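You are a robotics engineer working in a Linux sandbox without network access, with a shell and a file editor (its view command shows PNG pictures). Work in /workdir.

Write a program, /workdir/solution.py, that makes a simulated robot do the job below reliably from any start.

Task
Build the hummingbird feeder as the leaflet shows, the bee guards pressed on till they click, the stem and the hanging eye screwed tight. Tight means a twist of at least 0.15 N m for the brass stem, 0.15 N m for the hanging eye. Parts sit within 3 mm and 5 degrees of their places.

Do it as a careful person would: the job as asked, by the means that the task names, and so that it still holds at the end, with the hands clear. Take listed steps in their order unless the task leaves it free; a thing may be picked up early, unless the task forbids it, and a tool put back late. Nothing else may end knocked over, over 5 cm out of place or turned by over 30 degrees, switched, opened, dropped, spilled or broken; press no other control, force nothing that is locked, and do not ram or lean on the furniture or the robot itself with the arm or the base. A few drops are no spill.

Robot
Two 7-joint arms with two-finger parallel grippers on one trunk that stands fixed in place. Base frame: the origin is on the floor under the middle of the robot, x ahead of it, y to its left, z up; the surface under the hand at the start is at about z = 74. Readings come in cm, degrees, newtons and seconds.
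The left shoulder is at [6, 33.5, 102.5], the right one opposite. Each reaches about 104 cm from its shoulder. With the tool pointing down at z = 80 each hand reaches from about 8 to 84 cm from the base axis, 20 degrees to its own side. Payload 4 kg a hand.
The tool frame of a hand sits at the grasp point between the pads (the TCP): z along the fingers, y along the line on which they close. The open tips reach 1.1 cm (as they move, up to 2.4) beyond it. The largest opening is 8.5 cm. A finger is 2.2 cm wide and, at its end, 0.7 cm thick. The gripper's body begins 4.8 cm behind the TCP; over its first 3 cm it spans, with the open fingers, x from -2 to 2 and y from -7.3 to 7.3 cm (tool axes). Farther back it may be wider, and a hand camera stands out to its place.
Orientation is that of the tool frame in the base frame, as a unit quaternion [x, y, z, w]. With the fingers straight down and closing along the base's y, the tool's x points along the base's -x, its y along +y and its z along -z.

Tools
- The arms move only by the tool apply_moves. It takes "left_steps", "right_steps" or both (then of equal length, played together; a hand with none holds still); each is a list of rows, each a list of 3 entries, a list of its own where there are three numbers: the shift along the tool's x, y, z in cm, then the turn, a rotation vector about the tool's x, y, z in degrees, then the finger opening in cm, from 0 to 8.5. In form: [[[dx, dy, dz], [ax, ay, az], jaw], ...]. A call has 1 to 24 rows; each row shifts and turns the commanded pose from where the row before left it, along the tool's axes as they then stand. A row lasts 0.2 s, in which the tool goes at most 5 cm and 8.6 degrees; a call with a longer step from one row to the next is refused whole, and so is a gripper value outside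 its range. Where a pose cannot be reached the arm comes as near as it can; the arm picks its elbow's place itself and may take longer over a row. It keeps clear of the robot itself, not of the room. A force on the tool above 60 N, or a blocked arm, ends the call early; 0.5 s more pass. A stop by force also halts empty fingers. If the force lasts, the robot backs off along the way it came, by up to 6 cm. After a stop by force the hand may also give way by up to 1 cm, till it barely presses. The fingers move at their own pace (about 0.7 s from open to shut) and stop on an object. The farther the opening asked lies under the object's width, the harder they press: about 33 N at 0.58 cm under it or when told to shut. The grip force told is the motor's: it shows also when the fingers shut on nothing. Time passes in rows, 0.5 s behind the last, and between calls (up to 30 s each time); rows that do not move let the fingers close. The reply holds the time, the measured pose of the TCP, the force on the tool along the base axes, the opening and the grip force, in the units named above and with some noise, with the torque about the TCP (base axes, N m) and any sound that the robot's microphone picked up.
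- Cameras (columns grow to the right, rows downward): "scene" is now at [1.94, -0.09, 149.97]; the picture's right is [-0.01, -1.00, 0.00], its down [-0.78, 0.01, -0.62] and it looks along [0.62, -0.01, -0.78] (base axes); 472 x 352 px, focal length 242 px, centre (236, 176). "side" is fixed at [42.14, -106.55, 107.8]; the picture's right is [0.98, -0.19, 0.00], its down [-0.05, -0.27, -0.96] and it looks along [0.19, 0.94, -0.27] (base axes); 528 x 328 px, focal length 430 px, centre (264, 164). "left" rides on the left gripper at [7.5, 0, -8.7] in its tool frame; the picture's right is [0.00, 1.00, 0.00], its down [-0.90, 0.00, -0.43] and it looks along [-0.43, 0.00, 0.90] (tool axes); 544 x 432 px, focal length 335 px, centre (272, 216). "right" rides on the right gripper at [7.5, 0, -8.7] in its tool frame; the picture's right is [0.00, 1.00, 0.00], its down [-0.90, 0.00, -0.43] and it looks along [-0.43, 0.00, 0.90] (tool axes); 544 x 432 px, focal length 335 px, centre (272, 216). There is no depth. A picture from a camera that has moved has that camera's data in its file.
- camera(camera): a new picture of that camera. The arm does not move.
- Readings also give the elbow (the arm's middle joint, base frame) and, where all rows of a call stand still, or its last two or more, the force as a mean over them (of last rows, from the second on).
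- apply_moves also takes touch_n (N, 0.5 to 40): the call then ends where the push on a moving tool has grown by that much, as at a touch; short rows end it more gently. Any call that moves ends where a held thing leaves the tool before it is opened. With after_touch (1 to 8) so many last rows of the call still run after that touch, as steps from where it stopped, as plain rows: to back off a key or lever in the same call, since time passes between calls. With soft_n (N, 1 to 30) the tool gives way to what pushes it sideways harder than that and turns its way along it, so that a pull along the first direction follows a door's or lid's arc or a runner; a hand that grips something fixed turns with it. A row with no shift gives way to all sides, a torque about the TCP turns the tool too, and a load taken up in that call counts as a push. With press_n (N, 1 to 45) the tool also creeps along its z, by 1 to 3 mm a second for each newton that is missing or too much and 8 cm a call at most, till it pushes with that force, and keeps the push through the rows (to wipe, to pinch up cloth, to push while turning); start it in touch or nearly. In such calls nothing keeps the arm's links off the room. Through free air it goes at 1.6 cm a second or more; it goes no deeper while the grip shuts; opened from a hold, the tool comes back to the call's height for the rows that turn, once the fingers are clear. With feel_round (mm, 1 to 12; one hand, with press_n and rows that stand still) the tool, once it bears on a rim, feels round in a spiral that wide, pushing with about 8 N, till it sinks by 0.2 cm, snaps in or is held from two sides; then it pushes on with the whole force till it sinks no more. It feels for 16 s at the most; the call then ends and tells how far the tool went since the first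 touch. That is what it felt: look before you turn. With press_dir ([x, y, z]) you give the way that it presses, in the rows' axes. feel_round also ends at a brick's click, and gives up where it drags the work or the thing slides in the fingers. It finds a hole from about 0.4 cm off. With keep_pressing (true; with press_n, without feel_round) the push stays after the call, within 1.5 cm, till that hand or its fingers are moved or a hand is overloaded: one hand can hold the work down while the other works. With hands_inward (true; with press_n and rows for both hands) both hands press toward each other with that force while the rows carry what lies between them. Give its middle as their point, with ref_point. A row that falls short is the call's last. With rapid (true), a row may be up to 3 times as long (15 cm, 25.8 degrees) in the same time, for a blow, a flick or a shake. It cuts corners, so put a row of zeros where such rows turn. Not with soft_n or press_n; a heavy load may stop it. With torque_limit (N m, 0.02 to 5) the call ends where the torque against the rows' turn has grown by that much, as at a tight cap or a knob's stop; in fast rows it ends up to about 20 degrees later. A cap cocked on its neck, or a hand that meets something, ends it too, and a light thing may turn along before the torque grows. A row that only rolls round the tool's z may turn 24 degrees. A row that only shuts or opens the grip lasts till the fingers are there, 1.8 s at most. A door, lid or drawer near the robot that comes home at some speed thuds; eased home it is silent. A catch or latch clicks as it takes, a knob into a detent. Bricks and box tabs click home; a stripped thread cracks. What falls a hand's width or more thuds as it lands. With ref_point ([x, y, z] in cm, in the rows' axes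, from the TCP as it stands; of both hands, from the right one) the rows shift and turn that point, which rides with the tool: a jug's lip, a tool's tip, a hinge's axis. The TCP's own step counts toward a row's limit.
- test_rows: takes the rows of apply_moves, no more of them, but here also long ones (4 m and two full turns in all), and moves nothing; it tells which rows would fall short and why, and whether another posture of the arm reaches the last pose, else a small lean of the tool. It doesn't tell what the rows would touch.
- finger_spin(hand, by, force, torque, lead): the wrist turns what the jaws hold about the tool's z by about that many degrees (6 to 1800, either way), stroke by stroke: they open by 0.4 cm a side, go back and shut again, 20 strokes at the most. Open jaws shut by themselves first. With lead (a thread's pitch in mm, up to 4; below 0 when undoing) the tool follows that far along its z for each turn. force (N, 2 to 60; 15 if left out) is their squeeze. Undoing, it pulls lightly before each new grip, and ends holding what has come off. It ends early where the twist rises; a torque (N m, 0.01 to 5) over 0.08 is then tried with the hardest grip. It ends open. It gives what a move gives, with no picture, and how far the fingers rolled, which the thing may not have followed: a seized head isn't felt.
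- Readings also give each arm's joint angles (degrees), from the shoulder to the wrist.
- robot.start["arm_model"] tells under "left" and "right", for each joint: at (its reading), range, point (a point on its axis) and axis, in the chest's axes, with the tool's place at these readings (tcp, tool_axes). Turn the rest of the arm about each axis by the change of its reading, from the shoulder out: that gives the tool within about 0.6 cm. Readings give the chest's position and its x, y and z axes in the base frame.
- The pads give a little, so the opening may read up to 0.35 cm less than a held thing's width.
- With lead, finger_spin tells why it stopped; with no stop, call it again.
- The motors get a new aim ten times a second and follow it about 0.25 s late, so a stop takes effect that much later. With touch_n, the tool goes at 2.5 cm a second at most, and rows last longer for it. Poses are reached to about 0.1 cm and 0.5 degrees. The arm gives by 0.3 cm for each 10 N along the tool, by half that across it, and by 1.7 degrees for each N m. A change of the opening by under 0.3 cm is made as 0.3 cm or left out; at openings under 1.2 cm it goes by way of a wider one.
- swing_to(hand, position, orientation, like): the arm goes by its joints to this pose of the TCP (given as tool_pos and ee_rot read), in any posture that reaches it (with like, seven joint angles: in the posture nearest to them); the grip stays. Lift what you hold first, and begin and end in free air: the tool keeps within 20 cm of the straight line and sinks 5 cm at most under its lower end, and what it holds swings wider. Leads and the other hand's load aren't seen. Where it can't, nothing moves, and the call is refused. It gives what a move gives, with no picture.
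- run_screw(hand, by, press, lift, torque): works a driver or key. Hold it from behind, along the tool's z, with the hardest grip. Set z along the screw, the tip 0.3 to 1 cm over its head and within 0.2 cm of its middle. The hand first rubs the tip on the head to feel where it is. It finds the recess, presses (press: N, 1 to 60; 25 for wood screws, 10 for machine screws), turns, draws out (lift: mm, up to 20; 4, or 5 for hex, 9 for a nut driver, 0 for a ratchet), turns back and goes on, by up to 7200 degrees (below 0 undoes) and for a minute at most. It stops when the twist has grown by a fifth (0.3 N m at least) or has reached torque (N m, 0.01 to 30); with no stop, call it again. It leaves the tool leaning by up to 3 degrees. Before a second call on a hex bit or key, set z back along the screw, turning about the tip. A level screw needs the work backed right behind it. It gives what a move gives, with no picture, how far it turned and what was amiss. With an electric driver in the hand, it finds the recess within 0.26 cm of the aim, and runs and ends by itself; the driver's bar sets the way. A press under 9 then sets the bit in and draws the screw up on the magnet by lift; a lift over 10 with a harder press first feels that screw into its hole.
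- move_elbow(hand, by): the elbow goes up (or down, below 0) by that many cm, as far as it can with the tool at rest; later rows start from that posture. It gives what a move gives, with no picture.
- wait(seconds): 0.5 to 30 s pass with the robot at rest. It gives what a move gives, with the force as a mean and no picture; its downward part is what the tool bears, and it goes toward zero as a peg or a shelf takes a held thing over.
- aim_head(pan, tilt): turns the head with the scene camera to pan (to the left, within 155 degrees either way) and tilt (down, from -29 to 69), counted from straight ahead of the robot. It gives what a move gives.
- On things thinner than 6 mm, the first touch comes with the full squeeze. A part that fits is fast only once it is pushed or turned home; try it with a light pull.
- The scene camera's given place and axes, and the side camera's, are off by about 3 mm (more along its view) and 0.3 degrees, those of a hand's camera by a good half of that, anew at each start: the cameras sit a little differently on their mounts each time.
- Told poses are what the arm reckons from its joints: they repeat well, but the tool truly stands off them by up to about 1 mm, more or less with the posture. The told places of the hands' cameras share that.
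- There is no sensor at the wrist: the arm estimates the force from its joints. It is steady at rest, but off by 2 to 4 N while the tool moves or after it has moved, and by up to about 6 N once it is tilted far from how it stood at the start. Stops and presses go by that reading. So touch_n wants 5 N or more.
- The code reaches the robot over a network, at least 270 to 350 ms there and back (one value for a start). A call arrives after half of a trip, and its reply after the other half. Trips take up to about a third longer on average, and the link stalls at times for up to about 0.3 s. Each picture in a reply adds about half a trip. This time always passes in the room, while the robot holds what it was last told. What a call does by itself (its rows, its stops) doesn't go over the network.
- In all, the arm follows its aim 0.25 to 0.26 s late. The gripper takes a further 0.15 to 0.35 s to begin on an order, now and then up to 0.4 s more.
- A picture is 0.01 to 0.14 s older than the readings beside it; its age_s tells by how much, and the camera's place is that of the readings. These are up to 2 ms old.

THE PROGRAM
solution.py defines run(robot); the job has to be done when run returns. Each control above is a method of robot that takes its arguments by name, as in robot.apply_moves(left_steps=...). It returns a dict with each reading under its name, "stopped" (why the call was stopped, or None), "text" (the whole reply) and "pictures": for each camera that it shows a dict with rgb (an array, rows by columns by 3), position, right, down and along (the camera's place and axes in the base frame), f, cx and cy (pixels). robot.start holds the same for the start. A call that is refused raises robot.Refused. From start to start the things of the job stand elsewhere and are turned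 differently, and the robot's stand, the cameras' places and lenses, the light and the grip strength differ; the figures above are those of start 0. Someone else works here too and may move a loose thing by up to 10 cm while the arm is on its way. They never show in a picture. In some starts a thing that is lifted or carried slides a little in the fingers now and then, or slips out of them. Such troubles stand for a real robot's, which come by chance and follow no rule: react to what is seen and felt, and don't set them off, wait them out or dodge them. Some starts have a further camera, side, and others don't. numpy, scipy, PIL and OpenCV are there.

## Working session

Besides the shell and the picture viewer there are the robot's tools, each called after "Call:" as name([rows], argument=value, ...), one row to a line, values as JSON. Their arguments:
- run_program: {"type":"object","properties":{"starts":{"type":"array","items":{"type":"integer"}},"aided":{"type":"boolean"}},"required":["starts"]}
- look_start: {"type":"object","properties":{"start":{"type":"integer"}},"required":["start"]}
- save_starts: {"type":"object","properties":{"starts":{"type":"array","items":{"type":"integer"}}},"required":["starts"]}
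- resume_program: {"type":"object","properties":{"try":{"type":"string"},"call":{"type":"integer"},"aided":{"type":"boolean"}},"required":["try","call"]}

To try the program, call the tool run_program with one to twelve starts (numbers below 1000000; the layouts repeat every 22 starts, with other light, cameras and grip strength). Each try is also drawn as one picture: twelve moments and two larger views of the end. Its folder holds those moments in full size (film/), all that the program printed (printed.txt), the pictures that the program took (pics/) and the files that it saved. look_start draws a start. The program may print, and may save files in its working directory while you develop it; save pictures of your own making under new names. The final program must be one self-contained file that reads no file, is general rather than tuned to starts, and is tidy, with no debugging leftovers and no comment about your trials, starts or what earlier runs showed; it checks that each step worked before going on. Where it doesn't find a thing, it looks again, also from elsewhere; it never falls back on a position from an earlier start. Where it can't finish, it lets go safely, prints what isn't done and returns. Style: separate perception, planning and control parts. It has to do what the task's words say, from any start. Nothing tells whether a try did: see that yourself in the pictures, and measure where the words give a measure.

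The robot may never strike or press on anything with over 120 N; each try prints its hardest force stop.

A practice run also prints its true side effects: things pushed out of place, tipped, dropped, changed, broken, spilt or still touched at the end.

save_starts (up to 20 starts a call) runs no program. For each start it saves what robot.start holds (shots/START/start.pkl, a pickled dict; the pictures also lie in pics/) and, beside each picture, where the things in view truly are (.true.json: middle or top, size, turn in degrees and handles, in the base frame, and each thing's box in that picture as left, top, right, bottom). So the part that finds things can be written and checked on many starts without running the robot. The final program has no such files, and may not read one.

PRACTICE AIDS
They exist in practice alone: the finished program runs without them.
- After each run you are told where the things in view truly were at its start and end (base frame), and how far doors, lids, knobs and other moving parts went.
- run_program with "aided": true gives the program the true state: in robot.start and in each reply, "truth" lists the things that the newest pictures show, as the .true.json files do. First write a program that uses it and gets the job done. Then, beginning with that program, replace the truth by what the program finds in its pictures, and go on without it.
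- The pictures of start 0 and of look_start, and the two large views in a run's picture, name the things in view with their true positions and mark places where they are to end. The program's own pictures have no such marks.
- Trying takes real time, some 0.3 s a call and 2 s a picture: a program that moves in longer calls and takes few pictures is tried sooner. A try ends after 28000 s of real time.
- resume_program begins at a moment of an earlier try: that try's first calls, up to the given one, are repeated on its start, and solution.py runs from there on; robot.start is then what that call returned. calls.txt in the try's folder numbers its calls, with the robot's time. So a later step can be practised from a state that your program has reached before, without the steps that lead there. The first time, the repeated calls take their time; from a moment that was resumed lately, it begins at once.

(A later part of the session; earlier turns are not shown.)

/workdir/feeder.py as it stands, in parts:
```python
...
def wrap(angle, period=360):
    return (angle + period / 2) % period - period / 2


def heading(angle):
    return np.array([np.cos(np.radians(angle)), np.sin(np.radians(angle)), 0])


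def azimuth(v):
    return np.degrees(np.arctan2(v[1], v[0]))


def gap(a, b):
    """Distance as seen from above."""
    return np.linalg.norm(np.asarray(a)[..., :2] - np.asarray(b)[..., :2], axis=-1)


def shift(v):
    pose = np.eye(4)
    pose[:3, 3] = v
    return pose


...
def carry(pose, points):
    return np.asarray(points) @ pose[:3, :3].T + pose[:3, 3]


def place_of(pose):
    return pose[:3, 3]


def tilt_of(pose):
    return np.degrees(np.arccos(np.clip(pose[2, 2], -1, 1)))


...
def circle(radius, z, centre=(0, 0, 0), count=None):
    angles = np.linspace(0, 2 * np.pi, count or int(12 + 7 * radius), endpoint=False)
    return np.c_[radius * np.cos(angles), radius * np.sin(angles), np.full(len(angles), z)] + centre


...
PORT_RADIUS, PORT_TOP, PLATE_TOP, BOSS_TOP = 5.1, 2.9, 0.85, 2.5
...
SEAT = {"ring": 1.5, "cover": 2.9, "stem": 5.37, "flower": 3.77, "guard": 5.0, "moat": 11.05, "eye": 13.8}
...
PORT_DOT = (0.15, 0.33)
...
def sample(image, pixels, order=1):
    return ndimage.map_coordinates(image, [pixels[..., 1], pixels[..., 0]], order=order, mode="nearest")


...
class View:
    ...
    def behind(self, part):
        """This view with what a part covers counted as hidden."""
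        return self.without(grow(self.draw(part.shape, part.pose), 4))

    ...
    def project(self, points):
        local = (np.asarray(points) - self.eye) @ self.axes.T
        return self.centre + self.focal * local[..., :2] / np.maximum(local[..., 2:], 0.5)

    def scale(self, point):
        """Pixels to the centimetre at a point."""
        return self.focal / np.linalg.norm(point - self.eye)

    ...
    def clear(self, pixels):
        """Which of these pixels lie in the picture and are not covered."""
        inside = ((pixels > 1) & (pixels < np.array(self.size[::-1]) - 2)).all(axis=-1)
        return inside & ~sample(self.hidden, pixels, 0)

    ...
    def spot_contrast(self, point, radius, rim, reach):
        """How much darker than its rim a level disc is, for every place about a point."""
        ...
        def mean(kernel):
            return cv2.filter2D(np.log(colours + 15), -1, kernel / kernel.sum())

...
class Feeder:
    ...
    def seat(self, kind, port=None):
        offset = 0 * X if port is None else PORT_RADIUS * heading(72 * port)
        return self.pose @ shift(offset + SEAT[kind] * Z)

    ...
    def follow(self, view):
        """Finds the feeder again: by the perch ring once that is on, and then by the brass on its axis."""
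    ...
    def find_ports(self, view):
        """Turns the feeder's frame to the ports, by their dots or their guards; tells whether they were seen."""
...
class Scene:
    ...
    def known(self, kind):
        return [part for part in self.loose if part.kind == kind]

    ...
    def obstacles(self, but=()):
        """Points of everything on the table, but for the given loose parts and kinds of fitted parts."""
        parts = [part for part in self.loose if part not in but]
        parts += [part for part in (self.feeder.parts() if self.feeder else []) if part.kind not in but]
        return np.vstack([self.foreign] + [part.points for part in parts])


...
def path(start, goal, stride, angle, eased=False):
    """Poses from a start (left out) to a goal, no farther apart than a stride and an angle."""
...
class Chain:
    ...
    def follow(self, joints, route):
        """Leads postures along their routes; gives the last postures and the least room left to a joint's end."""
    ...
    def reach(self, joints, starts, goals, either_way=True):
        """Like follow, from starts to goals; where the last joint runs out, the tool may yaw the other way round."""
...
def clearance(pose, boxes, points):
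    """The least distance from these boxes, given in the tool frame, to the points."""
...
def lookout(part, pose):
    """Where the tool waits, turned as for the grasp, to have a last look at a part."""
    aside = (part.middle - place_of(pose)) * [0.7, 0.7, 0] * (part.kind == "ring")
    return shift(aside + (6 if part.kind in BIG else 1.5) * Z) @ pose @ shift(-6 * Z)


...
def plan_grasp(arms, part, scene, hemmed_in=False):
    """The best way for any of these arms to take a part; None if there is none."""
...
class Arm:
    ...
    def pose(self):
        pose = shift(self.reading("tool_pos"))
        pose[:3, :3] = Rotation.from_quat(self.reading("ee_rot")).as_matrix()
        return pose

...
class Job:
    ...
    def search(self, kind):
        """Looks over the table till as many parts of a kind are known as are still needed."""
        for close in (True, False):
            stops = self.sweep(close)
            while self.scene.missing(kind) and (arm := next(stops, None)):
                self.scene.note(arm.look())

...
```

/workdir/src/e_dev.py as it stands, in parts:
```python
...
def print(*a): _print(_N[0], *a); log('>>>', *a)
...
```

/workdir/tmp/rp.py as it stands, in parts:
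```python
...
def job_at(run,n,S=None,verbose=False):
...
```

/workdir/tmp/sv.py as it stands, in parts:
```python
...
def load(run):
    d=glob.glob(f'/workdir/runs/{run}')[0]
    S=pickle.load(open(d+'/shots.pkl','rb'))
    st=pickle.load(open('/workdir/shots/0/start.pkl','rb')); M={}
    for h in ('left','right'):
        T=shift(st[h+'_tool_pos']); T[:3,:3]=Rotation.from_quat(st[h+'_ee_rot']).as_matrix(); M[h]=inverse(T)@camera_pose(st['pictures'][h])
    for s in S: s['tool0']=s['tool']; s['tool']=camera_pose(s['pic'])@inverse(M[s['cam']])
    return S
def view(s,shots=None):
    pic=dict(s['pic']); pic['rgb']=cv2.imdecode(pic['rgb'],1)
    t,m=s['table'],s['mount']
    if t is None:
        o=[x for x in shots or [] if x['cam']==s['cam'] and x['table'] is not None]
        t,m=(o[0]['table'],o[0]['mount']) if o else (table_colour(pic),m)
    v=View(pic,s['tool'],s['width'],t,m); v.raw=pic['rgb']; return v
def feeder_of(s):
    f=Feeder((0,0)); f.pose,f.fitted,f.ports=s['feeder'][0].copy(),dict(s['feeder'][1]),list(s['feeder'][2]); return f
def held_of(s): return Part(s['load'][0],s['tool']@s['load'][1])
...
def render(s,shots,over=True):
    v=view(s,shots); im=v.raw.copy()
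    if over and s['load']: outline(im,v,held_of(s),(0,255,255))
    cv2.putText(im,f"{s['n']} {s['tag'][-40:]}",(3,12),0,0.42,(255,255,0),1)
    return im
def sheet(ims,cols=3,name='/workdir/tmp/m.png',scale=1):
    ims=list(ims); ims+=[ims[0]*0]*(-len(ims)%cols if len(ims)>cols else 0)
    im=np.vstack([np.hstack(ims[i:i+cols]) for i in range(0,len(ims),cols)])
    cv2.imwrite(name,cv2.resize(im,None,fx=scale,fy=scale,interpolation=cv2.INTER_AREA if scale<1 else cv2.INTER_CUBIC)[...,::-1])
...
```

```bash
cd /workdir; grep -n "find_ports\|port_place\|feel_round\|shows\|follow" runs/028_start21/log.txt | cut -c1-200 | sed 's/   */ /g' | sed -n 1,60p; python3 tmp/sv.py 028_start21 61 62 63 64
```

```text
83: follow (0.0) True [50. 0.26] spin 0.0 true [50.0, 0.1, 77.2] yaw -70.0 tilt 0 err [-0. 0.16]
91: shows (0.0) ring True true [50.1, 0.1, 76.3] yaw -96.0 tilt 0 err [-0.11 0.15]
108: follow (0.0) True [49.98 0.09] spin 0.0 true [50.1, 0.1, 77.2] yaw -70.0 tilt 0 err [-0.12 -0.01]
115: follow (0.0) True [49.93 0.15] spin -0.0 true [50.1, 0.1, 77.2] yaw -70.0 tilt 0 err [-0.17 0.05]
116: find_ports (0.1) True spin 17.0 true [50.1, 0.1, 78.3] yaw -109.0 tilt 0 err [-0.17 0.05]
117: shows (0.1) cover True true [50.1, 0.1, 78.3] yaw -109.0 tilt 0 err [-0.17 0.05]
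166: follow (0.0) True [49.99 0.23] spin 17.0 true [50.1, 0.1, 77.2] yaw -70.0 tilt 0 err [-0.11 0.13]
172: follow (0.0) True [50.07 0.06] spin 17.0 true [50.1, 0.2, 77.2] yaw -70.0 tilt 0 err [-0.03 -0.14]
176: follow (0.0) True [50.15 -0.22] spin 14.0 true [50.2, -0.1, 77.2] yaw -73.0 tilt 0 err [-0.05 -0.12]
180: follow (0.0) True [50.13 -0.39] spin 11.0 true [50.2, -0.3, 77.2] yaw -76.0 tilt 0 err [-0.07 -0.09]
184: follow (0.0) True [50.19 -0.55] spin 9.0 true [50.2, -0.6, 77.2] yaw -78.0 tilt 0 err [-0.01 0.05]
188: follow (0.0) True [50.24 -0.58] spin 9.0 true [50.3, -0.6, 77.2] yaw -78.0 tilt 0 err [-0.06 0.02]
192: follow (0.0) True [50.26 -0.57] spin 9.0 true [50.3, -0.6, 77.2] yaw -78.0 tilt 0 err [-0.04 0.03]
196: follow (0.0) True [50.25 -0.46] spin 9.0 true [50.3, -0.6, 77.2] yaw -78.0 tilt 0 err [-0.05 0.14]
200: follow (0.0) True [50.28 -0.26] spin 8.0 true [50.3, -0.4, 77.2] yaw -79.0 tilt 0 err [-0.02 0.14]
204: follow (0.0) True [50.37 0.03] spin 1.0 true [50.4, -0.1, 77.2] yaw 127.0 tilt 0 err [-0.03 0.13]
208: follow (0.0) True [50.35 0.22] spin -28.0 true [50.4, 0.1, 77.2] yaw -51.0 tilt 0 err [-0.05 0.12]
212: follow (0.0) True [50.35 0.41] spin -57.0 true [50.4, 0.2, 77.2] yaw 130.0 tilt 0 err [-0.05 0.21]
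215: follow (0.0) True [50.3 0.28] spin -57.0 true [50.4, 0.2, 77.2] yaw 130.0 tilt 0 err [-0.1 0.08]
216: find_ports (0.1) True spin -77.5 true [50.4, 0.2, 78.3] yaw 91.0 tilt 0 err [-0.1 0.08]
224: follow (0.0) True [50.31 0.27] spin -77.5 true [50.4, 0.3, 77.2] yaw 130.0 tilt 0 err [-0.09 -0.03]
263: follow (0.0) True [50.45 0.39] spin -77.5 true [50.5, 0.2, 77.2] yaw 130.0 tilt 0 err [-0.05 0.19]
264: port_place (0.0) [51.82 -4.86 79.8 ] off [ 0.27 -0.27 -0. ]
268:178 install.put_on.insert.feel_round 455s r 2 [51.75 -4.8 80.45] y136 l0.2 w 2.97 F [-1 0 1] M 0.08 q [ 31 46 0 85 1 49 -76] the right tool went since the first touch: [0.01, 0.01, -1.77
273: follow (0.0) True [50.33 0.2 ] spin -80.5 true [50.4, -0.1, 77.2] yaw 128.0 tilt 0 err [-0.07 0.3 ]
274: shows (0.0) flower False true [51.9, -4.9, 78.4] yaw -18.0 tilt 0 err [-0.73 0.07]
277: follow (0.1) True [50.32 0.09] spin -79.5 true [50.4, -0.1, 77.2] yaw 128.0 tilt 0 err [-0.08 0.19]
278: shows (0.1) flower True true [51.9, -4.9, 78.4] yaw -18.0 tilt 0 err [-0.65 -0.03]
295: follow (0.0) True [50.29 0.12] spin -79.5 true [50.4, -0.1, 77.2] yaw 128.0 tilt 0 err [-0.11 0.22]
296: port_place (0.0) [55.35 -0.55 79.8 ] off [0. 0. 0.]
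300:195 install.put_on.insert.feel_round 490s r 2 [55.67 -0.23 80.56] y170 l15.1 w 2.84 F [-1 0 2] M 0.08 q [ 27 61 -4 52 -6 78 -38] the right tool went since the first touch: [-0.16, 0.35, -1.
305: follow (0.0) True [50.24 0.01] spin -80.5 true [50.3, -0.1, 77.2] yaw 127.0 tilt 0 err [-0.06 0.11]
306: shows (0.0) flower False true [55.5, -0.3, 78.4] yaw -154.0 tilt 0 err [-0.22 -0.44]
309: follow (0.0) True [50.32 0.01] spin -80.5 true [50.3, -0.1, 77.2] yaw 127.0 tilt 0 err [0.02 0.11]
310: shows (0.1) flower False true [55.5, -0.3, 78.4] yaw -154.0 tilt 0 err [-0.13 -0.44]
314: follow (0.0) True [50.14 -0.08] spin -80.5 true [50.3, -0.1, 77.2] yaw 127.0 tilt 0 err [-0.16 0.02]
315: shows (0.0) flower True true [55.5, -0.3, 78.4] yaw -154.0 tilt 0 err [-0.32 -0.53]
332: follow (0.0) True [50.14 -0.07] spin -80.5 true [50.3, -0.1, 77.2] yaw 127.0 tilt 0 err [-0.16 0.03]
333: port_place (0.0) [45.62 -2.42 79.8 ] off [0. 0. 0.]
337:215 install.put_on.insert.feel_round 540s r 2 [45.65 -3.06 80.31] y-147 l0.2 w 2.87 F [0 1 0] M -0.04 q [33 42 -6 95 5 44 -8] the right tool went since the first touch: [-0.04, -0.67, -1.99] | st
342: follow (0.1) True [49.81 -0.1 ] spin -81.5 true [50.0, -0.2, 77.2] yaw 127.0 tilt 0 err [-0.19 0.1 ]
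343: shows (0.1) flower False true [45.7, -3.0, 78.4] yaw -6.0 tilt 0 err [-0.45 0.62]
346: follow (0.0) True [50. -0.02] spin -81.5 true [50.0, -0.2, 77.2] yaw 127.0 tilt 0 err [0. 0.18]
347: shows (0.0) flower True true [45.7, -3.0, 78.4] yaw -6.0 tilt 0 err [-0.26 0.71]
365: follow (0.0) True [50.01 0.05] spin -81.5 true [50.0, -0.2, 77.2] yaw 127.0 tilt 0 err [0.01 0.25]
366: port_place (0.0) [52.09 4.3 79.8 ] off [-0.28 -0.28 0. ]
369:232 install.put_on.insert.feel_round 580s r 2 [51.73 4.5 80.43] y89 l0.2 w 2.97 F [0 0 0] M 0.13 q [ 51 53 23 72 -21 59 -116] the right tool went since the first touch: [-0.34, 0.33, -
373: follow (0.1) True [49.93 -0.14] spin -81.5 true [49.9, -0.3, 77.2] yaw 127.0 tilt 0 err [0.03 0.16]
374: shows (0.1) flower False true [51.8, 4.5, 78.4] yaw 153.0 tilt 0 err [ 0.48 -0.12]
377: follow (0.1) True [49.94 -0.13] spin -81.5 true [49.9, -0.3, 77.2] yaw 127.0 tilt 0 err [0.04 0.17]
378: shows (0.1) flower False true [51.8, 4.5, 78.4] yaw 153.0 tilt 0 err [ 0.49 -0.11]
382: follow (0.0) True [49.76 -0.26] spin -81.5 true [49.9, -0.3, 77.2] yaw 127.0 tilt 0 err [-0.14 0.04]
383: shows (0.0) flower False true [51.8, 4.5, 78.4] yaw 153.0 tilt 0 err [ 0.32 -0.24]
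389: follow (0.0) True [49.74 -0.28] spin -81.5 true [49.9, -0.3, 77.2] yaw 127.0 tilt 0 err [-0.16 0.02]
407: follow (0.1) True [49.92 -0.14] spin -81.5 true [49.9, -0.3, 77.2] yaw 127.0 tilt 0 err [0.02 0.16]
408: port_place (0.0) [51.97 4.21 79.8 ] off [-0.3 -0.18 -0. ]
412:258 install.put_on.insert.feel_round 634s r 2 [51.59 4.54 81.72] y103 l7.8 w 2.84 F [0 1 1] M 0.2 q [ 56 55 27 67 -16 66 -108] the right tool went since the first touch: [-0.43, 0.24, -
416:262 install.put_on.insert.feel_round 645s r 2 [51.64 4.49 81.73] y103 l8.0 w 2.84 F [0 1 1] M 0.22 q [ 56 55 27 67 -16 66 -108] the right tool went since the first touch: [-0.39, 0.17, 
429: follow (0.0) True [49.89 -0.44] spin -81.5 true [49.9, -0.4, 77.2] yaw 127.0 tilt 0 err [-0.01 -0.04]
447: follow (0.1) True [49.93 -0.37] spin -81.5 true [49.9, -0.4, 77.2] yaw 127.0 tilt 0 err [0.03 0.03]
```

View /workdir/tmp/m.png

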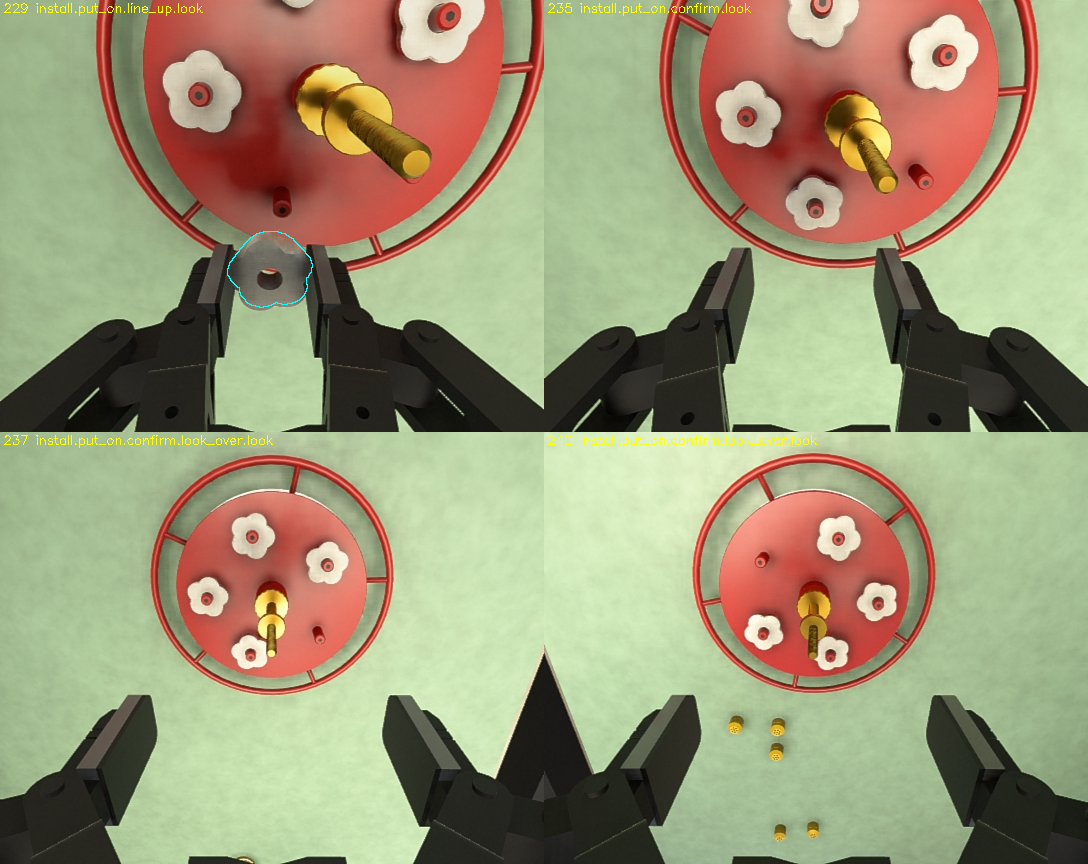

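```bash
cd /workdir; sed -n 212,217p runs/028_start21/log.txt | cut -c1-150; cat tmp/rp.py; cat tmp/sv.py; for r in runs/028_*; do grep "find_ports" $r/log.txt | python3 -c "
import sys,re
o=[]
for l in sys.stdin:
    m=re.search(r'(True|False) spin (\S+) true .* yaw (\S+)',l)
    o.append((m[1][0],round((float(m[2])-float(m[3])-54+36)%72-36,1)) if m else l[:40])
print('$r',o)"; done
```

```text
      follow (0.0) True [50.35  0.41] spin -57.0 true [50.4, 0.2, 77.2] yaw 130.0 tilt 0 err [-0.05  0.21]
140 install.tighten_stem.move 372s l 5 [50.39  0.21 95.07] y-92 l0.2 w 3.17 F [ 1 -1  2] M -0.02 q [  43   37   13   72   -8   72 -119] 
141 install.tighten_stem.hold_down.sight_feeder.look shot 41
      follow (0.0) True [50.3   0.28] spin -57.0 true [50.4, 0.2, 77.2] yaw 130.0 tilt 0 err [-0.1   0.08]
      find_ports (0.1) True spin -77.5 true [50.4, 0.2, 78.3] yaw 91.0 tilt 0 err [-0.1   0.08]
      plan_hold (0.1) [48.03 -5.43 80.37] y90 l35
"""replay helpers: scene and arm at a given call of a run"""
import sys,re; sys.path[:0]=['/workdir/tmp']
from sv import *
import feeder as F
def joints_at(run,hand,n):
    q=None
    for l in open(glob.glob(f'/workdir/runs/{run}')[0]+'/log.txt'):
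        m=re.match(r'(\d+) \S* \d+s (\w) \d+ \[(.*?)\].* w (\S+) .* q \[(.*?)\]',l)
        if m and int(m[1])<=n and m[2]==hand[0]: q=np.array(m[5].split(),float); w=float(m[4]); p=np.array(m[3].split(),float)
    return q,w,p
def job_at(run,n,S=None,verbose=False):
    S=S or load(run); st=pickle.load(open('/workdir/shots/0/start.pkl','rb'))
    class R: start=st
    job=Job(R); sc=job.scene
    for s in S:
        if s['n']>n: break
        if s['feeder']: sc.feeder=feeder_of(s)
        t=s['tag']
        if t.startswith('first_look') or t.endswith('sight.look') or 'look_over' in t and 'confirm' not in t or 'search' in t:
            v=view(s,S); seen=sc.note(v)
            if verbose: print(s['n'],t,[(p.kind,p.middle[:2].round(1).tolist(),round(tilt_of(p.pose)),round(p.quality,2)) for p in seen])
            if t.startswith('first_look'): sc.chart(v); last=s['n']
            elif not sc.room.any(): sc.finish_chart()
        if t.endswith('pinch.look'):
            c=min(sc.loose,key=lambda p:gap(p.middle,place_of(s['tool']))-10*(p.kind=='ring')*(gap(p.middle,place_of(s['tool']))<11)); sc.loose.remove(c)
    for h,a in job.arms.items():
        q,w,p=joints_at(run,h,n); T=a.chain.forward(q[None])[0][0]; T[:3,3]=p
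        job.link.readings.update({h+'_joint angles':q,h+'_width':w,h+'_tool_pos':p,h+'_ee_rot':Rotation.from_matrix(T[:3,:3]).as_quat()}); a.aim=a.pose; a.jaw=w
    return job
"""usage: sv.py run_dir idx [idx...] -> tmp/m.png"""
import sys,pickle,glob; sys.path[:0]=['/workdir','/workdir/tmp']
from feeder import *
np.set_printoptions(suppress=True,precision=2,linewidth=200)
def load(run):
    d=glob.glob(f'/workdir/runs/{run}')[0]
    S=pickle.load(open(d+'/shots.pkl','rb'))
    st=pickle.load(open('/workdir/shots/0/start.pkl','rb')); M={}
    for h in ('left','right'):
        T=shift(st[h+'_tool_pos']); T[:3,:3]=Rotation.from_quat(st[h+'_ee_rot']).as_matrix(); M[h]=inverse(T)@camera_pose(st['pictures'][h])
    for s in S: s['tool0']=s['tool']; s['tool']=camera_pose(s['pic'])@inverse(M[s['cam']])
    return S
def view(s,shots=None):
    pic=dict(s['pic']); pic['rgb']=cv2.imdecode(pic['rgb'],1)
    t,m=s['table'],s['mount']
    if t is None:
        o=[x for x in shots or [] if x['cam']==s['cam'] and x['table'] is not None]
        t,m=(o[0]['table'],o[0]['mount']) if o else (table_colour(pic),m)
    v=View(pic,s['tool'],s['width'],t,m); v.raw=pic['rgb']; return v
def feeder_of(s):
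    f=Feeder((0,0)); f.pose,f.fitted,f.ports=s['feeder'][0].copy(),dict(s['feeder'][1]),list(s['feeder'][2]); return f
def held_of(s): return Part(s['load'][0],s['tool']@s['load'][1])
def outline(im,v,part,col):
    m=v.draw(part.shape,part.pose).astype(np.uint8); im[(m>0)&~(cv2.erode(m,np.ones((3,3)))>0)]=col
def render(s,shots,over=True):
    v=view(s,shots); im=v.raw.copy()
    if over and s['load']: outline(im,v,held_of(s),(0,255,255))
    cv2.putText(im,f"{s['n']} {s['tag'][-40:]}",(3,12),0,0.42,(255,255,0),1)
    return im
def sheet(ims,cols=3,name='/workdir/tmp/m.png',scale=1):
    ims=list(ims); ims+=[ims[0]*0]*(-len(ims)%cols if len(ims)>cols else 0)
    im=np.vstack([np.hstack(ims[i:i+cols]) for i in range(0,len(ims),cols)])
    cv2.imwrite(name,cv2.resize(im,None,fx=scale,fy=scale,interpolation=cv2.INTER_AREA if scale<1 else cv2.INTER_CUBIC)[...,::-1])
if __name__=='__main__':
    S=load(sys.argv[1]); idx=list(map(int,sys.argv[2:])); sheet([render(S[i],S) for i in idx],3 if len(idx)!=4 else 2,scale=1 if len(idx)<=4 else 0.8)
runs/028_start21 [('T', 0.0), ('T', -6.5)]
runs/028_start30 [('T', 0.0), ('T', 0.0), ('T', -0.5)]
runs/028_start31 [('T', -0.5), ('T', 0.0), ('T', -0.5), ('T', 1.5)]
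runs/028_start32 [('T', 0.5), ('T', 0.0), ('T', 0.0)]
runs/028_start33 [('T', 0.0), ('T', 0.5), ('T', 3.0)]
runs/028_start34 [('T', 0.0), ('T', 0.5), ('T', 1.0)]
runs/028_start35 [('T', -0.5), ('T', 0.0), ('T', -1.0)]
runs/028_start36 [('T', 0.0), ('T', 0.0), ('T', -1.0)]
runs/028_start37 [('T', 0.0), ('T', 0.5), ('T', 0.5)]
runs/028_start38 [('T', 0.5), ('T', 0.0), ('T', 1.5)]
runs/028_start39 [('T', 0.5), ('T', 0.5), ('T', 0.5)]
runs/028_start40 [('T', 0.5), ('T', -0.5)]
```

```bash
cd /workdir; cat > tmp/t_p.py <<'E'
import sys; sys.path[:0]=['/workdir/tmp']
from sv import *
S=load('028_start21'); s=S[41]; v=view(s,S); f=feeder_of(s); f.follow(v); f.find_ports(v)
im=v.raw.copy()
for k in range(5):
    p=v.project(carry(f.seat('cover',k),PORT_TOP*Z)); cv2.circle(im,tuple(np.round(p).astype(int)),1,(0,255,255),-1)
grid,c=v.spot_contrast(f.place+(SEAT['cover']+PORT_TOP)*Z,*PORT_DOT,PORT_RADIUS+.4)
c=cv2.resize(np.dstack([(c.clip(0,0.5)*510).astype(np.uint8)]*3),(544,432))
sheet([im,c],2,scale=1.5)
E
python3 tmp/t_p.py
```

```text
(no output)
```

View /workdir/tmp/m.png

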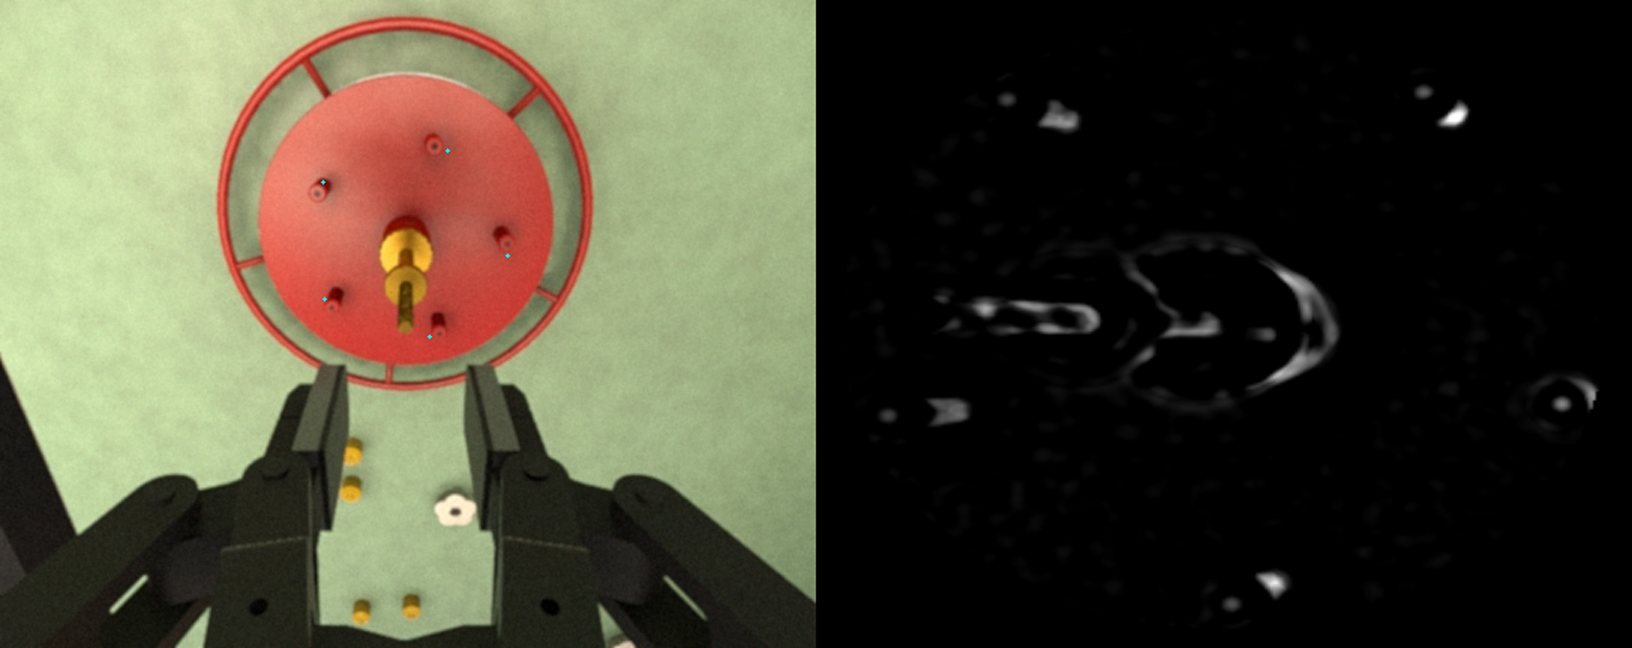

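```bash
cd /workdir; cat > tmp/mk_ports.py <<'E'
import sys; sys.path[:0]=['/workdir/tmp']
from sv import *
import os
out=[]
for d in sorted(glob.glob('/workdir/runs/02[68]_*'))+sorted(glob.glob('/workdir/runs/027_*')):
    run=os.path.basename(d); S=load(run)
    for i,s in enumerate(S):
        if not s['feeder'] or 'cover' not in s['feeder'][1]: continue
        t=s['tag']
        if not any(k in t for k in('line_up.look','confirm','hold_down.sight','find_feeder','look_round')): continue
        T=[x for x in s['truth'] if x['name']=='feeder cover']
        if not T or T[0]['tilt']>2 or abs(T[0]['centre'][2]-78.3)>.15: continue
        v=view(s,S); f=feeder_of(s)
        if s['load']: v=v.behind(held_of(s))
        if not f.follow(v): continue
        spins = azimuth(f.pose[:3, 0]) + np.arange(-36, 36, 0.5)
        spots = f.place + [[PORT_RADIUS * heading(spin + 72 * port) for port in range(5)] for spin in spins]
        grid, contrast = v.spot_contrast(f.place + (SEAT["cover"] + PORT_TOP) * Z, *PORT_DOT, PORT_RADIUS + 0.4)
        cells = (spots - grid[0, 0]) / (grid[1, 1] - grid[0, 0] + Z)
        D={m:sample(ndimage.gaussian_filter(ndimage.maximum_filter(contrast.clip(0), m), 2), cells[..., 1::-1]) for m in (3,5,7,9)}
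        pixels = v.project(spots[:, :, None] + circle(0.7, SEAT["guard"] + 0.8))
        G=(sample(v.masks["gold"], pixels, 0) & v.clear(pixels)).mean(axis=2)
        pixels = v.project(spots[:, :, None] + circle(1.2, SEAT["flower"] + 1.2))
        W=(sample(v.masks["white"], pixels, 0) & v.clear(pixels)).mean(axis=2)
        out.append(dict(run=run,i=i,tag=t,ports=list(f.ports),err=wrap(spins-T[0]['yaw']-54,72),D=D,G=G,W=W,sc=v.scale(f.place+5.8*Z)))
    print(run,len(out),flush=True)
pickle.dump(out,open('/workdir/tmp/ports.pkl','wb'))
E
time python3 tmp/mk_ports.py | tail -1
```

```text
027_start20 933
real	2m38.258s
user	2m37.709s
sys	0m0.845s
```

```bash
cd /workdir; cat > tmp/t_ports.py <<'E'
import pickle,numpy as np,collections
from scipy import ndimage
P=pickle.load(open('/workdir/tmp/ports.pkl','rb'))
def ev(name,fn,lim):
    R=collections.defaultdict(list); bad=[]
    for p in P:
        s=ndimage.gaussian_filter1d(fn(p),3,mode='wrap'); e=p['err'][s.argmax()]
        R[sum(p['ports'])>0].append((abs(e),s.max()))
        if abs(e)>2.6: bad.append((p['run'][1:3]+p['run'][9:],p['i'],sum(p['ports']),float(round(e,1)),float(round(s.max(),3))))
    print(name,[(k,len(a),np.percentile(np.array(a)[:,0],[50,90,99,100]).round(1).tolist(),np.percentile(np.array(a)[:,1],[0,1,10,50]).round(3).tolist()) for k,a in R.items()],len(bad),bad[:6])
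def cur(p,m=7): return np.sort(np.where(np.equal(p['ports'],2),p['G']/3,p['D'][m]),axis=1)[:,2:].mean(axis=1)
ev('cur',cur,0.1)
for m in (5,7):
  for cap in (0.1,0.15):
    ev(f'cap{cap} m{m}',lambda p:np.where(np.equal(p['ports'],2),p['G'],np.minimum(p['D'][m]/cap,1)).mean(axis=1),0)
    ev(f'cap{cap} m{m} W',lambda p:(np.where(np.equal(p['ports'],2),p['G'],np.minimum(p['D'][m]/cap,1))+p['W']).mean(axis=1),0)
    ev(f'cap{cap} m{m} blind',lambda p:(np.maximum(p['G'],np.minimum(p['D'][m]/cap,1))+p['W']).mean(axis=1),0)
E
python3 tmp/t_ports.py
```

```text
cur [(False, 186, [0.0, 0.5, 6.6, 18.0], [0.089, 0.091, 0.113, 0.261]), (True, 747, [0.5, 1.0, 2.0, 24.0], [0.101, 0.176, 0.219, 0.316])] 7 [('2821', 41, 0, -6.5, 0.194), ('2833', 110, 10, 3.0, 0.278), ('2840', 58, 3, -7.0, 0.176), ('2717', 70, 2, -24.0, 0.193), ('2719', 50, 0, -6.5, 0.133), ('2719', 104, 0, -7.0, 0.125)]
cap0.1 m5 [(False, 186, [0.0, 0.5, 1.0, 15.0], [0.364, 0.381, 0.556, 0.907]), (True, 747, [0.5, 1.5, 6.7, 34.5], [0.229, 0.375, 0.574, 0.788])] 13 [('260', 52, 3, -3.0, 0.742), ('263', 62, 5, 18.5, 0.612), ('264', 65, 5, 17.5, 0.658), ('267', 78, 6, 3.0, 0.499), ('2821', 51, 2, -12.5, 0.559), ('2831', 59, 0, 15.0, 0.414)]
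cap0.1 m5 W [(False, 186, [0.0, 0.5, 1.0, 15.0], [0.364, 0.381, 0.556, 0.907]), (True, 747, [0.5, 1.0, 2.0, 2.5], [0.381, 0.478, 0.916, 1.354])] 1 [('2831', 59, 0, 15.0, 0.414)]
cap0.1 m5 blind [(False, 186, [0.0, 0.5, 1.0, 15.0], [0.364, 0.381, 0.559, 0.907]), (True, 747, [0.5, 1.2, 2.5, 4.0], [0.381, 0.478, 0.924, 1.392])] 3 [('261', 112, 10, 4.0, 1.368), ('2831', 59, 0, 15.0, 0.414), ('2837', 72, 7, -3.0, 0.838)]
cap0.15 m5 [(False, 186, [0.0, 0.5, 0.6, 1.0], [0.301, 0.32, 0.396, 0.803]), (True, 747, [0.5, 1.0, 2.0, 5.0], [0.204, 0.362, 0.562, 0.762])] 3 [('260', 52, 3, -3.0, 0.696), ('2830', 70, 7, -3.0, 0.633), ('2835', 88, 7, -5.0, 0.568)]
cap0.15 m5 W [(False, 186, [0.0, 0.5, 0.6, 1.0], [0.301, 0.32, 0.397, 0.803]), (True, 747, [0.5, 1.0, 1.5, 2.5], [0.37, 0.446, 0.891, 1.321])] 0 []
cap0.15 m5 blind [(False, 186, [0.0, 0.5, 0.6, 1.0], [0.336, 0.341, 0.407, 0.803]), (True, 747, [0.5, 1.0, 2.0, 3.5], [0.37, 0.446, 0.902, 1.354])] 2 [('261', 112, 10, 3.5, 1.3), ('2835', 88, 7, -3.0, 1.161)]
cap0.1 m7 [(False, 186, [0.0, 0.5, 12.3, 15.0], [0.392, 0.396, 0.597, 0.965]), (True, 747, [0.5, 1.5, 18.5, 34.5], [0.291, 0.39, 0.584, 0.797])] 26 [('260', 52, 3, -3.0, 0.776), ('261', 60, 1, -4.0, 0.72), ('261', 79, 5, 18.5, 0.648), ('263', 62, 5, 18.5, 0.698), ('264', 65, 5, 17.5, 0.71), ('266', 46, 0, -14.0, 0.412)]
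cap0.1 m7 W [(False, 186, [0.0, 0.5, 12.3, 15.0], [0.392, 0.397, 0.606, 0.965]), (True, 747, [0.5, 1.0, 2.5, 3.5], [0.395, 0.531, 0.935, 1.372])] 4 [('261', 60, 1, -3.5, 0.91), ('266', 46, 0, -14.0, 0.412), ('2821', 45, 0, -12.0, 0.406), ('2831', 59, 0, 15.0, 0.518)]
cap0.1 m7 blind [(False, 186, [0.0, 0.5, 12.3, 15.0], [0.392, 0.397, 0.606, 0.965]), (True, 747, [0.5, 1.5, 2.8, 4.0], [0.395, 0.531, 0.953, 1.435])] 11 [('261', 60, 1, -3.5, 0.91), ('261', 112, 10, 3.5, 1.437), ('262', 102, 9, 3.0, 1.083), ('265', 102, 10, -3.0, 1.466), ('266', 46, 0, -14.0, 0.412), ('2821', 45, 0, -12.0, 0.406)]
cap0.15 m7 [(False, 186, [0.0, 0.5, 1.0, 1.0], [0.379, 0.388, 0.527, 0.898]), (True, 747, [0.5, 1.0, 2.8, 34.5], [0.221, 0.379, 0.578, 0.792])] 8 [('260', 52, 3, -3.0, 0.748), ('263', 62, 5, 18.5, 0.599), ('264', 65, 5, 17.0, 0.646), ('2833', 62, 4, -3.0, 0.89), ('2834', 60, 4, 25.0, 0.456), ('2835', 88, 7, -4.0, 0.607)]
cap0.15 m7 W [(False, 186, [0.0, 0.5, 1.0, 1.0], [0.379, 0.388, 0.527, 0.898]), (True, 747, [0.5, 1.0, 2.0, 2.5], [0.388, 0.498, 0.917, 1.358])] 0 []
cap0.15 m7 blind [(False, 186, [0.0, 0.5, 1.0, 1.0], [0.379, 0.388, 0.54, 0.898]), (True, 747, [0.5, 1.0, 2.5, 3.5], [0.388, 0.498, 0.921, 1.394])] 1 [('261', 112, 10, 3.5, 1.358)]
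```

```bash
cd /workdir; grep "first_look (" -A 19 runs/028_start21/log.txt | cut -c1-130 | grep -v "^[0-9]"; cat > tmp/t_x.py <<'E'
import sys; sys.path[:0]=['/workdir/tmp']
from rp import *
S=load('028_start21'); job=job_at('028_start21',244,S)
for p in job.scene.loose: print(p.kind,p.middle,round(p.quality,2),round(tilt_of(p.pose)))
S=load('028_start40'); job=job_at('028_start40',391,S); arm=job.arms['left']; sc=job.scene
e=sc.known('eye')[0]; g=plan_grasp(job.arms.values(),e,sc); goal=lookout(e,g.pose); print(place_of(g.pose),place_of(goal),g.purpose,g.cost)
print('foreign',sc.foreign.min(0),sc.foreign.max(0))
ob=sc.obstacles(); arm.jaw=g.handle.opening
for up in range(0,26,3): print(up,round(clearance(shift(up*Z)@goal,arm.boxes,ob),2),arm.chain.reach(arm.joints,arm.pose,np.array([shift(up*Z)@goal]))[1], arm.width)
C=sc.foreign[sc.foreign[:,2]<76]; C=C[gap(C,e.middle)<30]; print(C.min(0),C.max(0))
sheet([render(S[i],S) for i in (3,4,5)],3,scale=0.8)
E
python3 tmp/t_x.py
```

```text
      first_look (7.1) [array([ 0.02,  0.03, -0.4 ]), array([ 0.04,  0.01, -0.31])] foreign 3570
         guard [54.25 43.72 74.78] t0 q0.58 true [45.8, -16.7, 74.8] yaw -107.0 tilt 0 err [ 8.45 60.42]
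         ring [41.51 20.41 74.8 ] t0 q0.85 true [41.6, 20.2, 74.8] yaw 176.0 tilt 0 err [-0.09  0.21]
         moat [92.7  35.37 75.4 ] t0 q0.91 true [92.9, 35.3, 75.4] yaw -134.0 tilt 0 err [-0.2   0.07]
         flower [115.96  58.33  74.6 ] t0 q0.66 true [80.1, -4.2, 74.6] yaw 81.0 tilt 0 err [35.86 62.53]
         stem [71.92 46.98 75.  ] t95 q0.80 true [72.1, 46.9, 75.0] yaw 83.0 tilt 95 err [-0.18  0.08]
         flower [ 53.35 -22.36  74.6 ] t0 q1.04 true [53.5, -22.5, 74.6] yaw -35.0 tilt 0 err [-0.15  0.14]
         guard [ 40.86 -16.17  74.78] t0 q0.91 true [41.1, -16.4, 74.8] yaw -76.0 tilt 0 err [-0.24  0.23]
         guard [ 45.63 -16.51  74.78] t0 q0.91 true [45.8, -16.7, 74.8] yaw -107.0 tilt 0 err [-0.17  0.19]
         guard [ 45.32 -20.19  74.78] t0 q0.87 true [45.5, -20.3, 74.8] yaw -125.0 tilt 0 err [-0.18  0.11]
         guard [ 49.58 -34.14  74.78] t0 q0.88 true [49.8, -34.2, 74.8] yaw 175.0 tilt 0 err [-0.22  0.06]
         guard [ 45.06 -34.75  74.78] t0 q0.89 true [45.3, -34.8, 74.8] yaw 35.0 tilt 0 err [-0.24  0.05]
         cover [ 70.32 -20.51  75.45] t0 q0.92 true [70.5, -20.6, 75.4] yaw -141.0 tilt 0 err [-0.18  0.09]
         dish [62.8   0.08 77.2 ] t0 q0.77 true [63.0, 0.0, 77.2] yaw -90.0 tilt 0 err [-0.2   0.08]
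         flower [79.93 -4.04 74.6 ] t0 q0.97 true [80.1, -4.2, 74.6] yaw 81.0 tilt 0 err [-0.17  0.16]
         flower [ 62.05 -35.    74.6 ] t0 q1.01 true [62.3, -35.1, 74.6] yaw 5.0 tilt 0 err [-0.25  0.1 ]
         flower [ 69.52 -40.77  74.6 ] t0 q1.04 true [69.7, -41.0, 74.6] yaw 108.0 tilt 0 err [-0.18  0.23]
         flower [ 76.91 -44.92  74.6 ] t0 q1.01 true [77.1, -45.1, 74.6] yaw 66.0 tilt 0 err [-0.19  0.18]
      plan_site (0.0) [50.  0. 74.] []
      plan_grasp (0.2) dish right fit 1.6 [62.8   0.08 78.04] y-45 l0
guard [54.25 43.72 74.78] 0.58 0
moat [92.7  35.37 75.4 ] 0.91 0
flower [115.95  58.33  74.6 ] 0.69 0
guard [ 45.06 -34.75  74.78] 0.89 0
dish [49.89  0.11 77.2 ] 0.85 0
guard [ 40.91 -16.44  74.78] 0.89 0
guard [ 45.33 -20.45  74.78] 0.89 0
guard [ 49.66 -34.03  74.79] 1.12 0
guard [ 45.71 -16.33  74.78] 0.99 0
flower [ 77.21 -44.97  74.6 ] 0.82 0
[89.08 36.84 76.86] [86.54 35.62 83.65] bring 21.63906041906552
foreign [ 84. -47.  75.] [115.  59. 107.]
0 0.0 [38.36] 8.53
3 0.0 [37.98] 8.53
6 0.0 [37.55] 8.53
9 0.0 [34.21] 8.53
12 0.0 [29.88] 8.53
15 0.0 [24.14] 8.53
18 0.0 [15.78] 8.53
21 0.0 [-14.03] 8.53
24 2.25 [-90.] 8.53
[84.  6. 75.] [115.  52.  75.]
```

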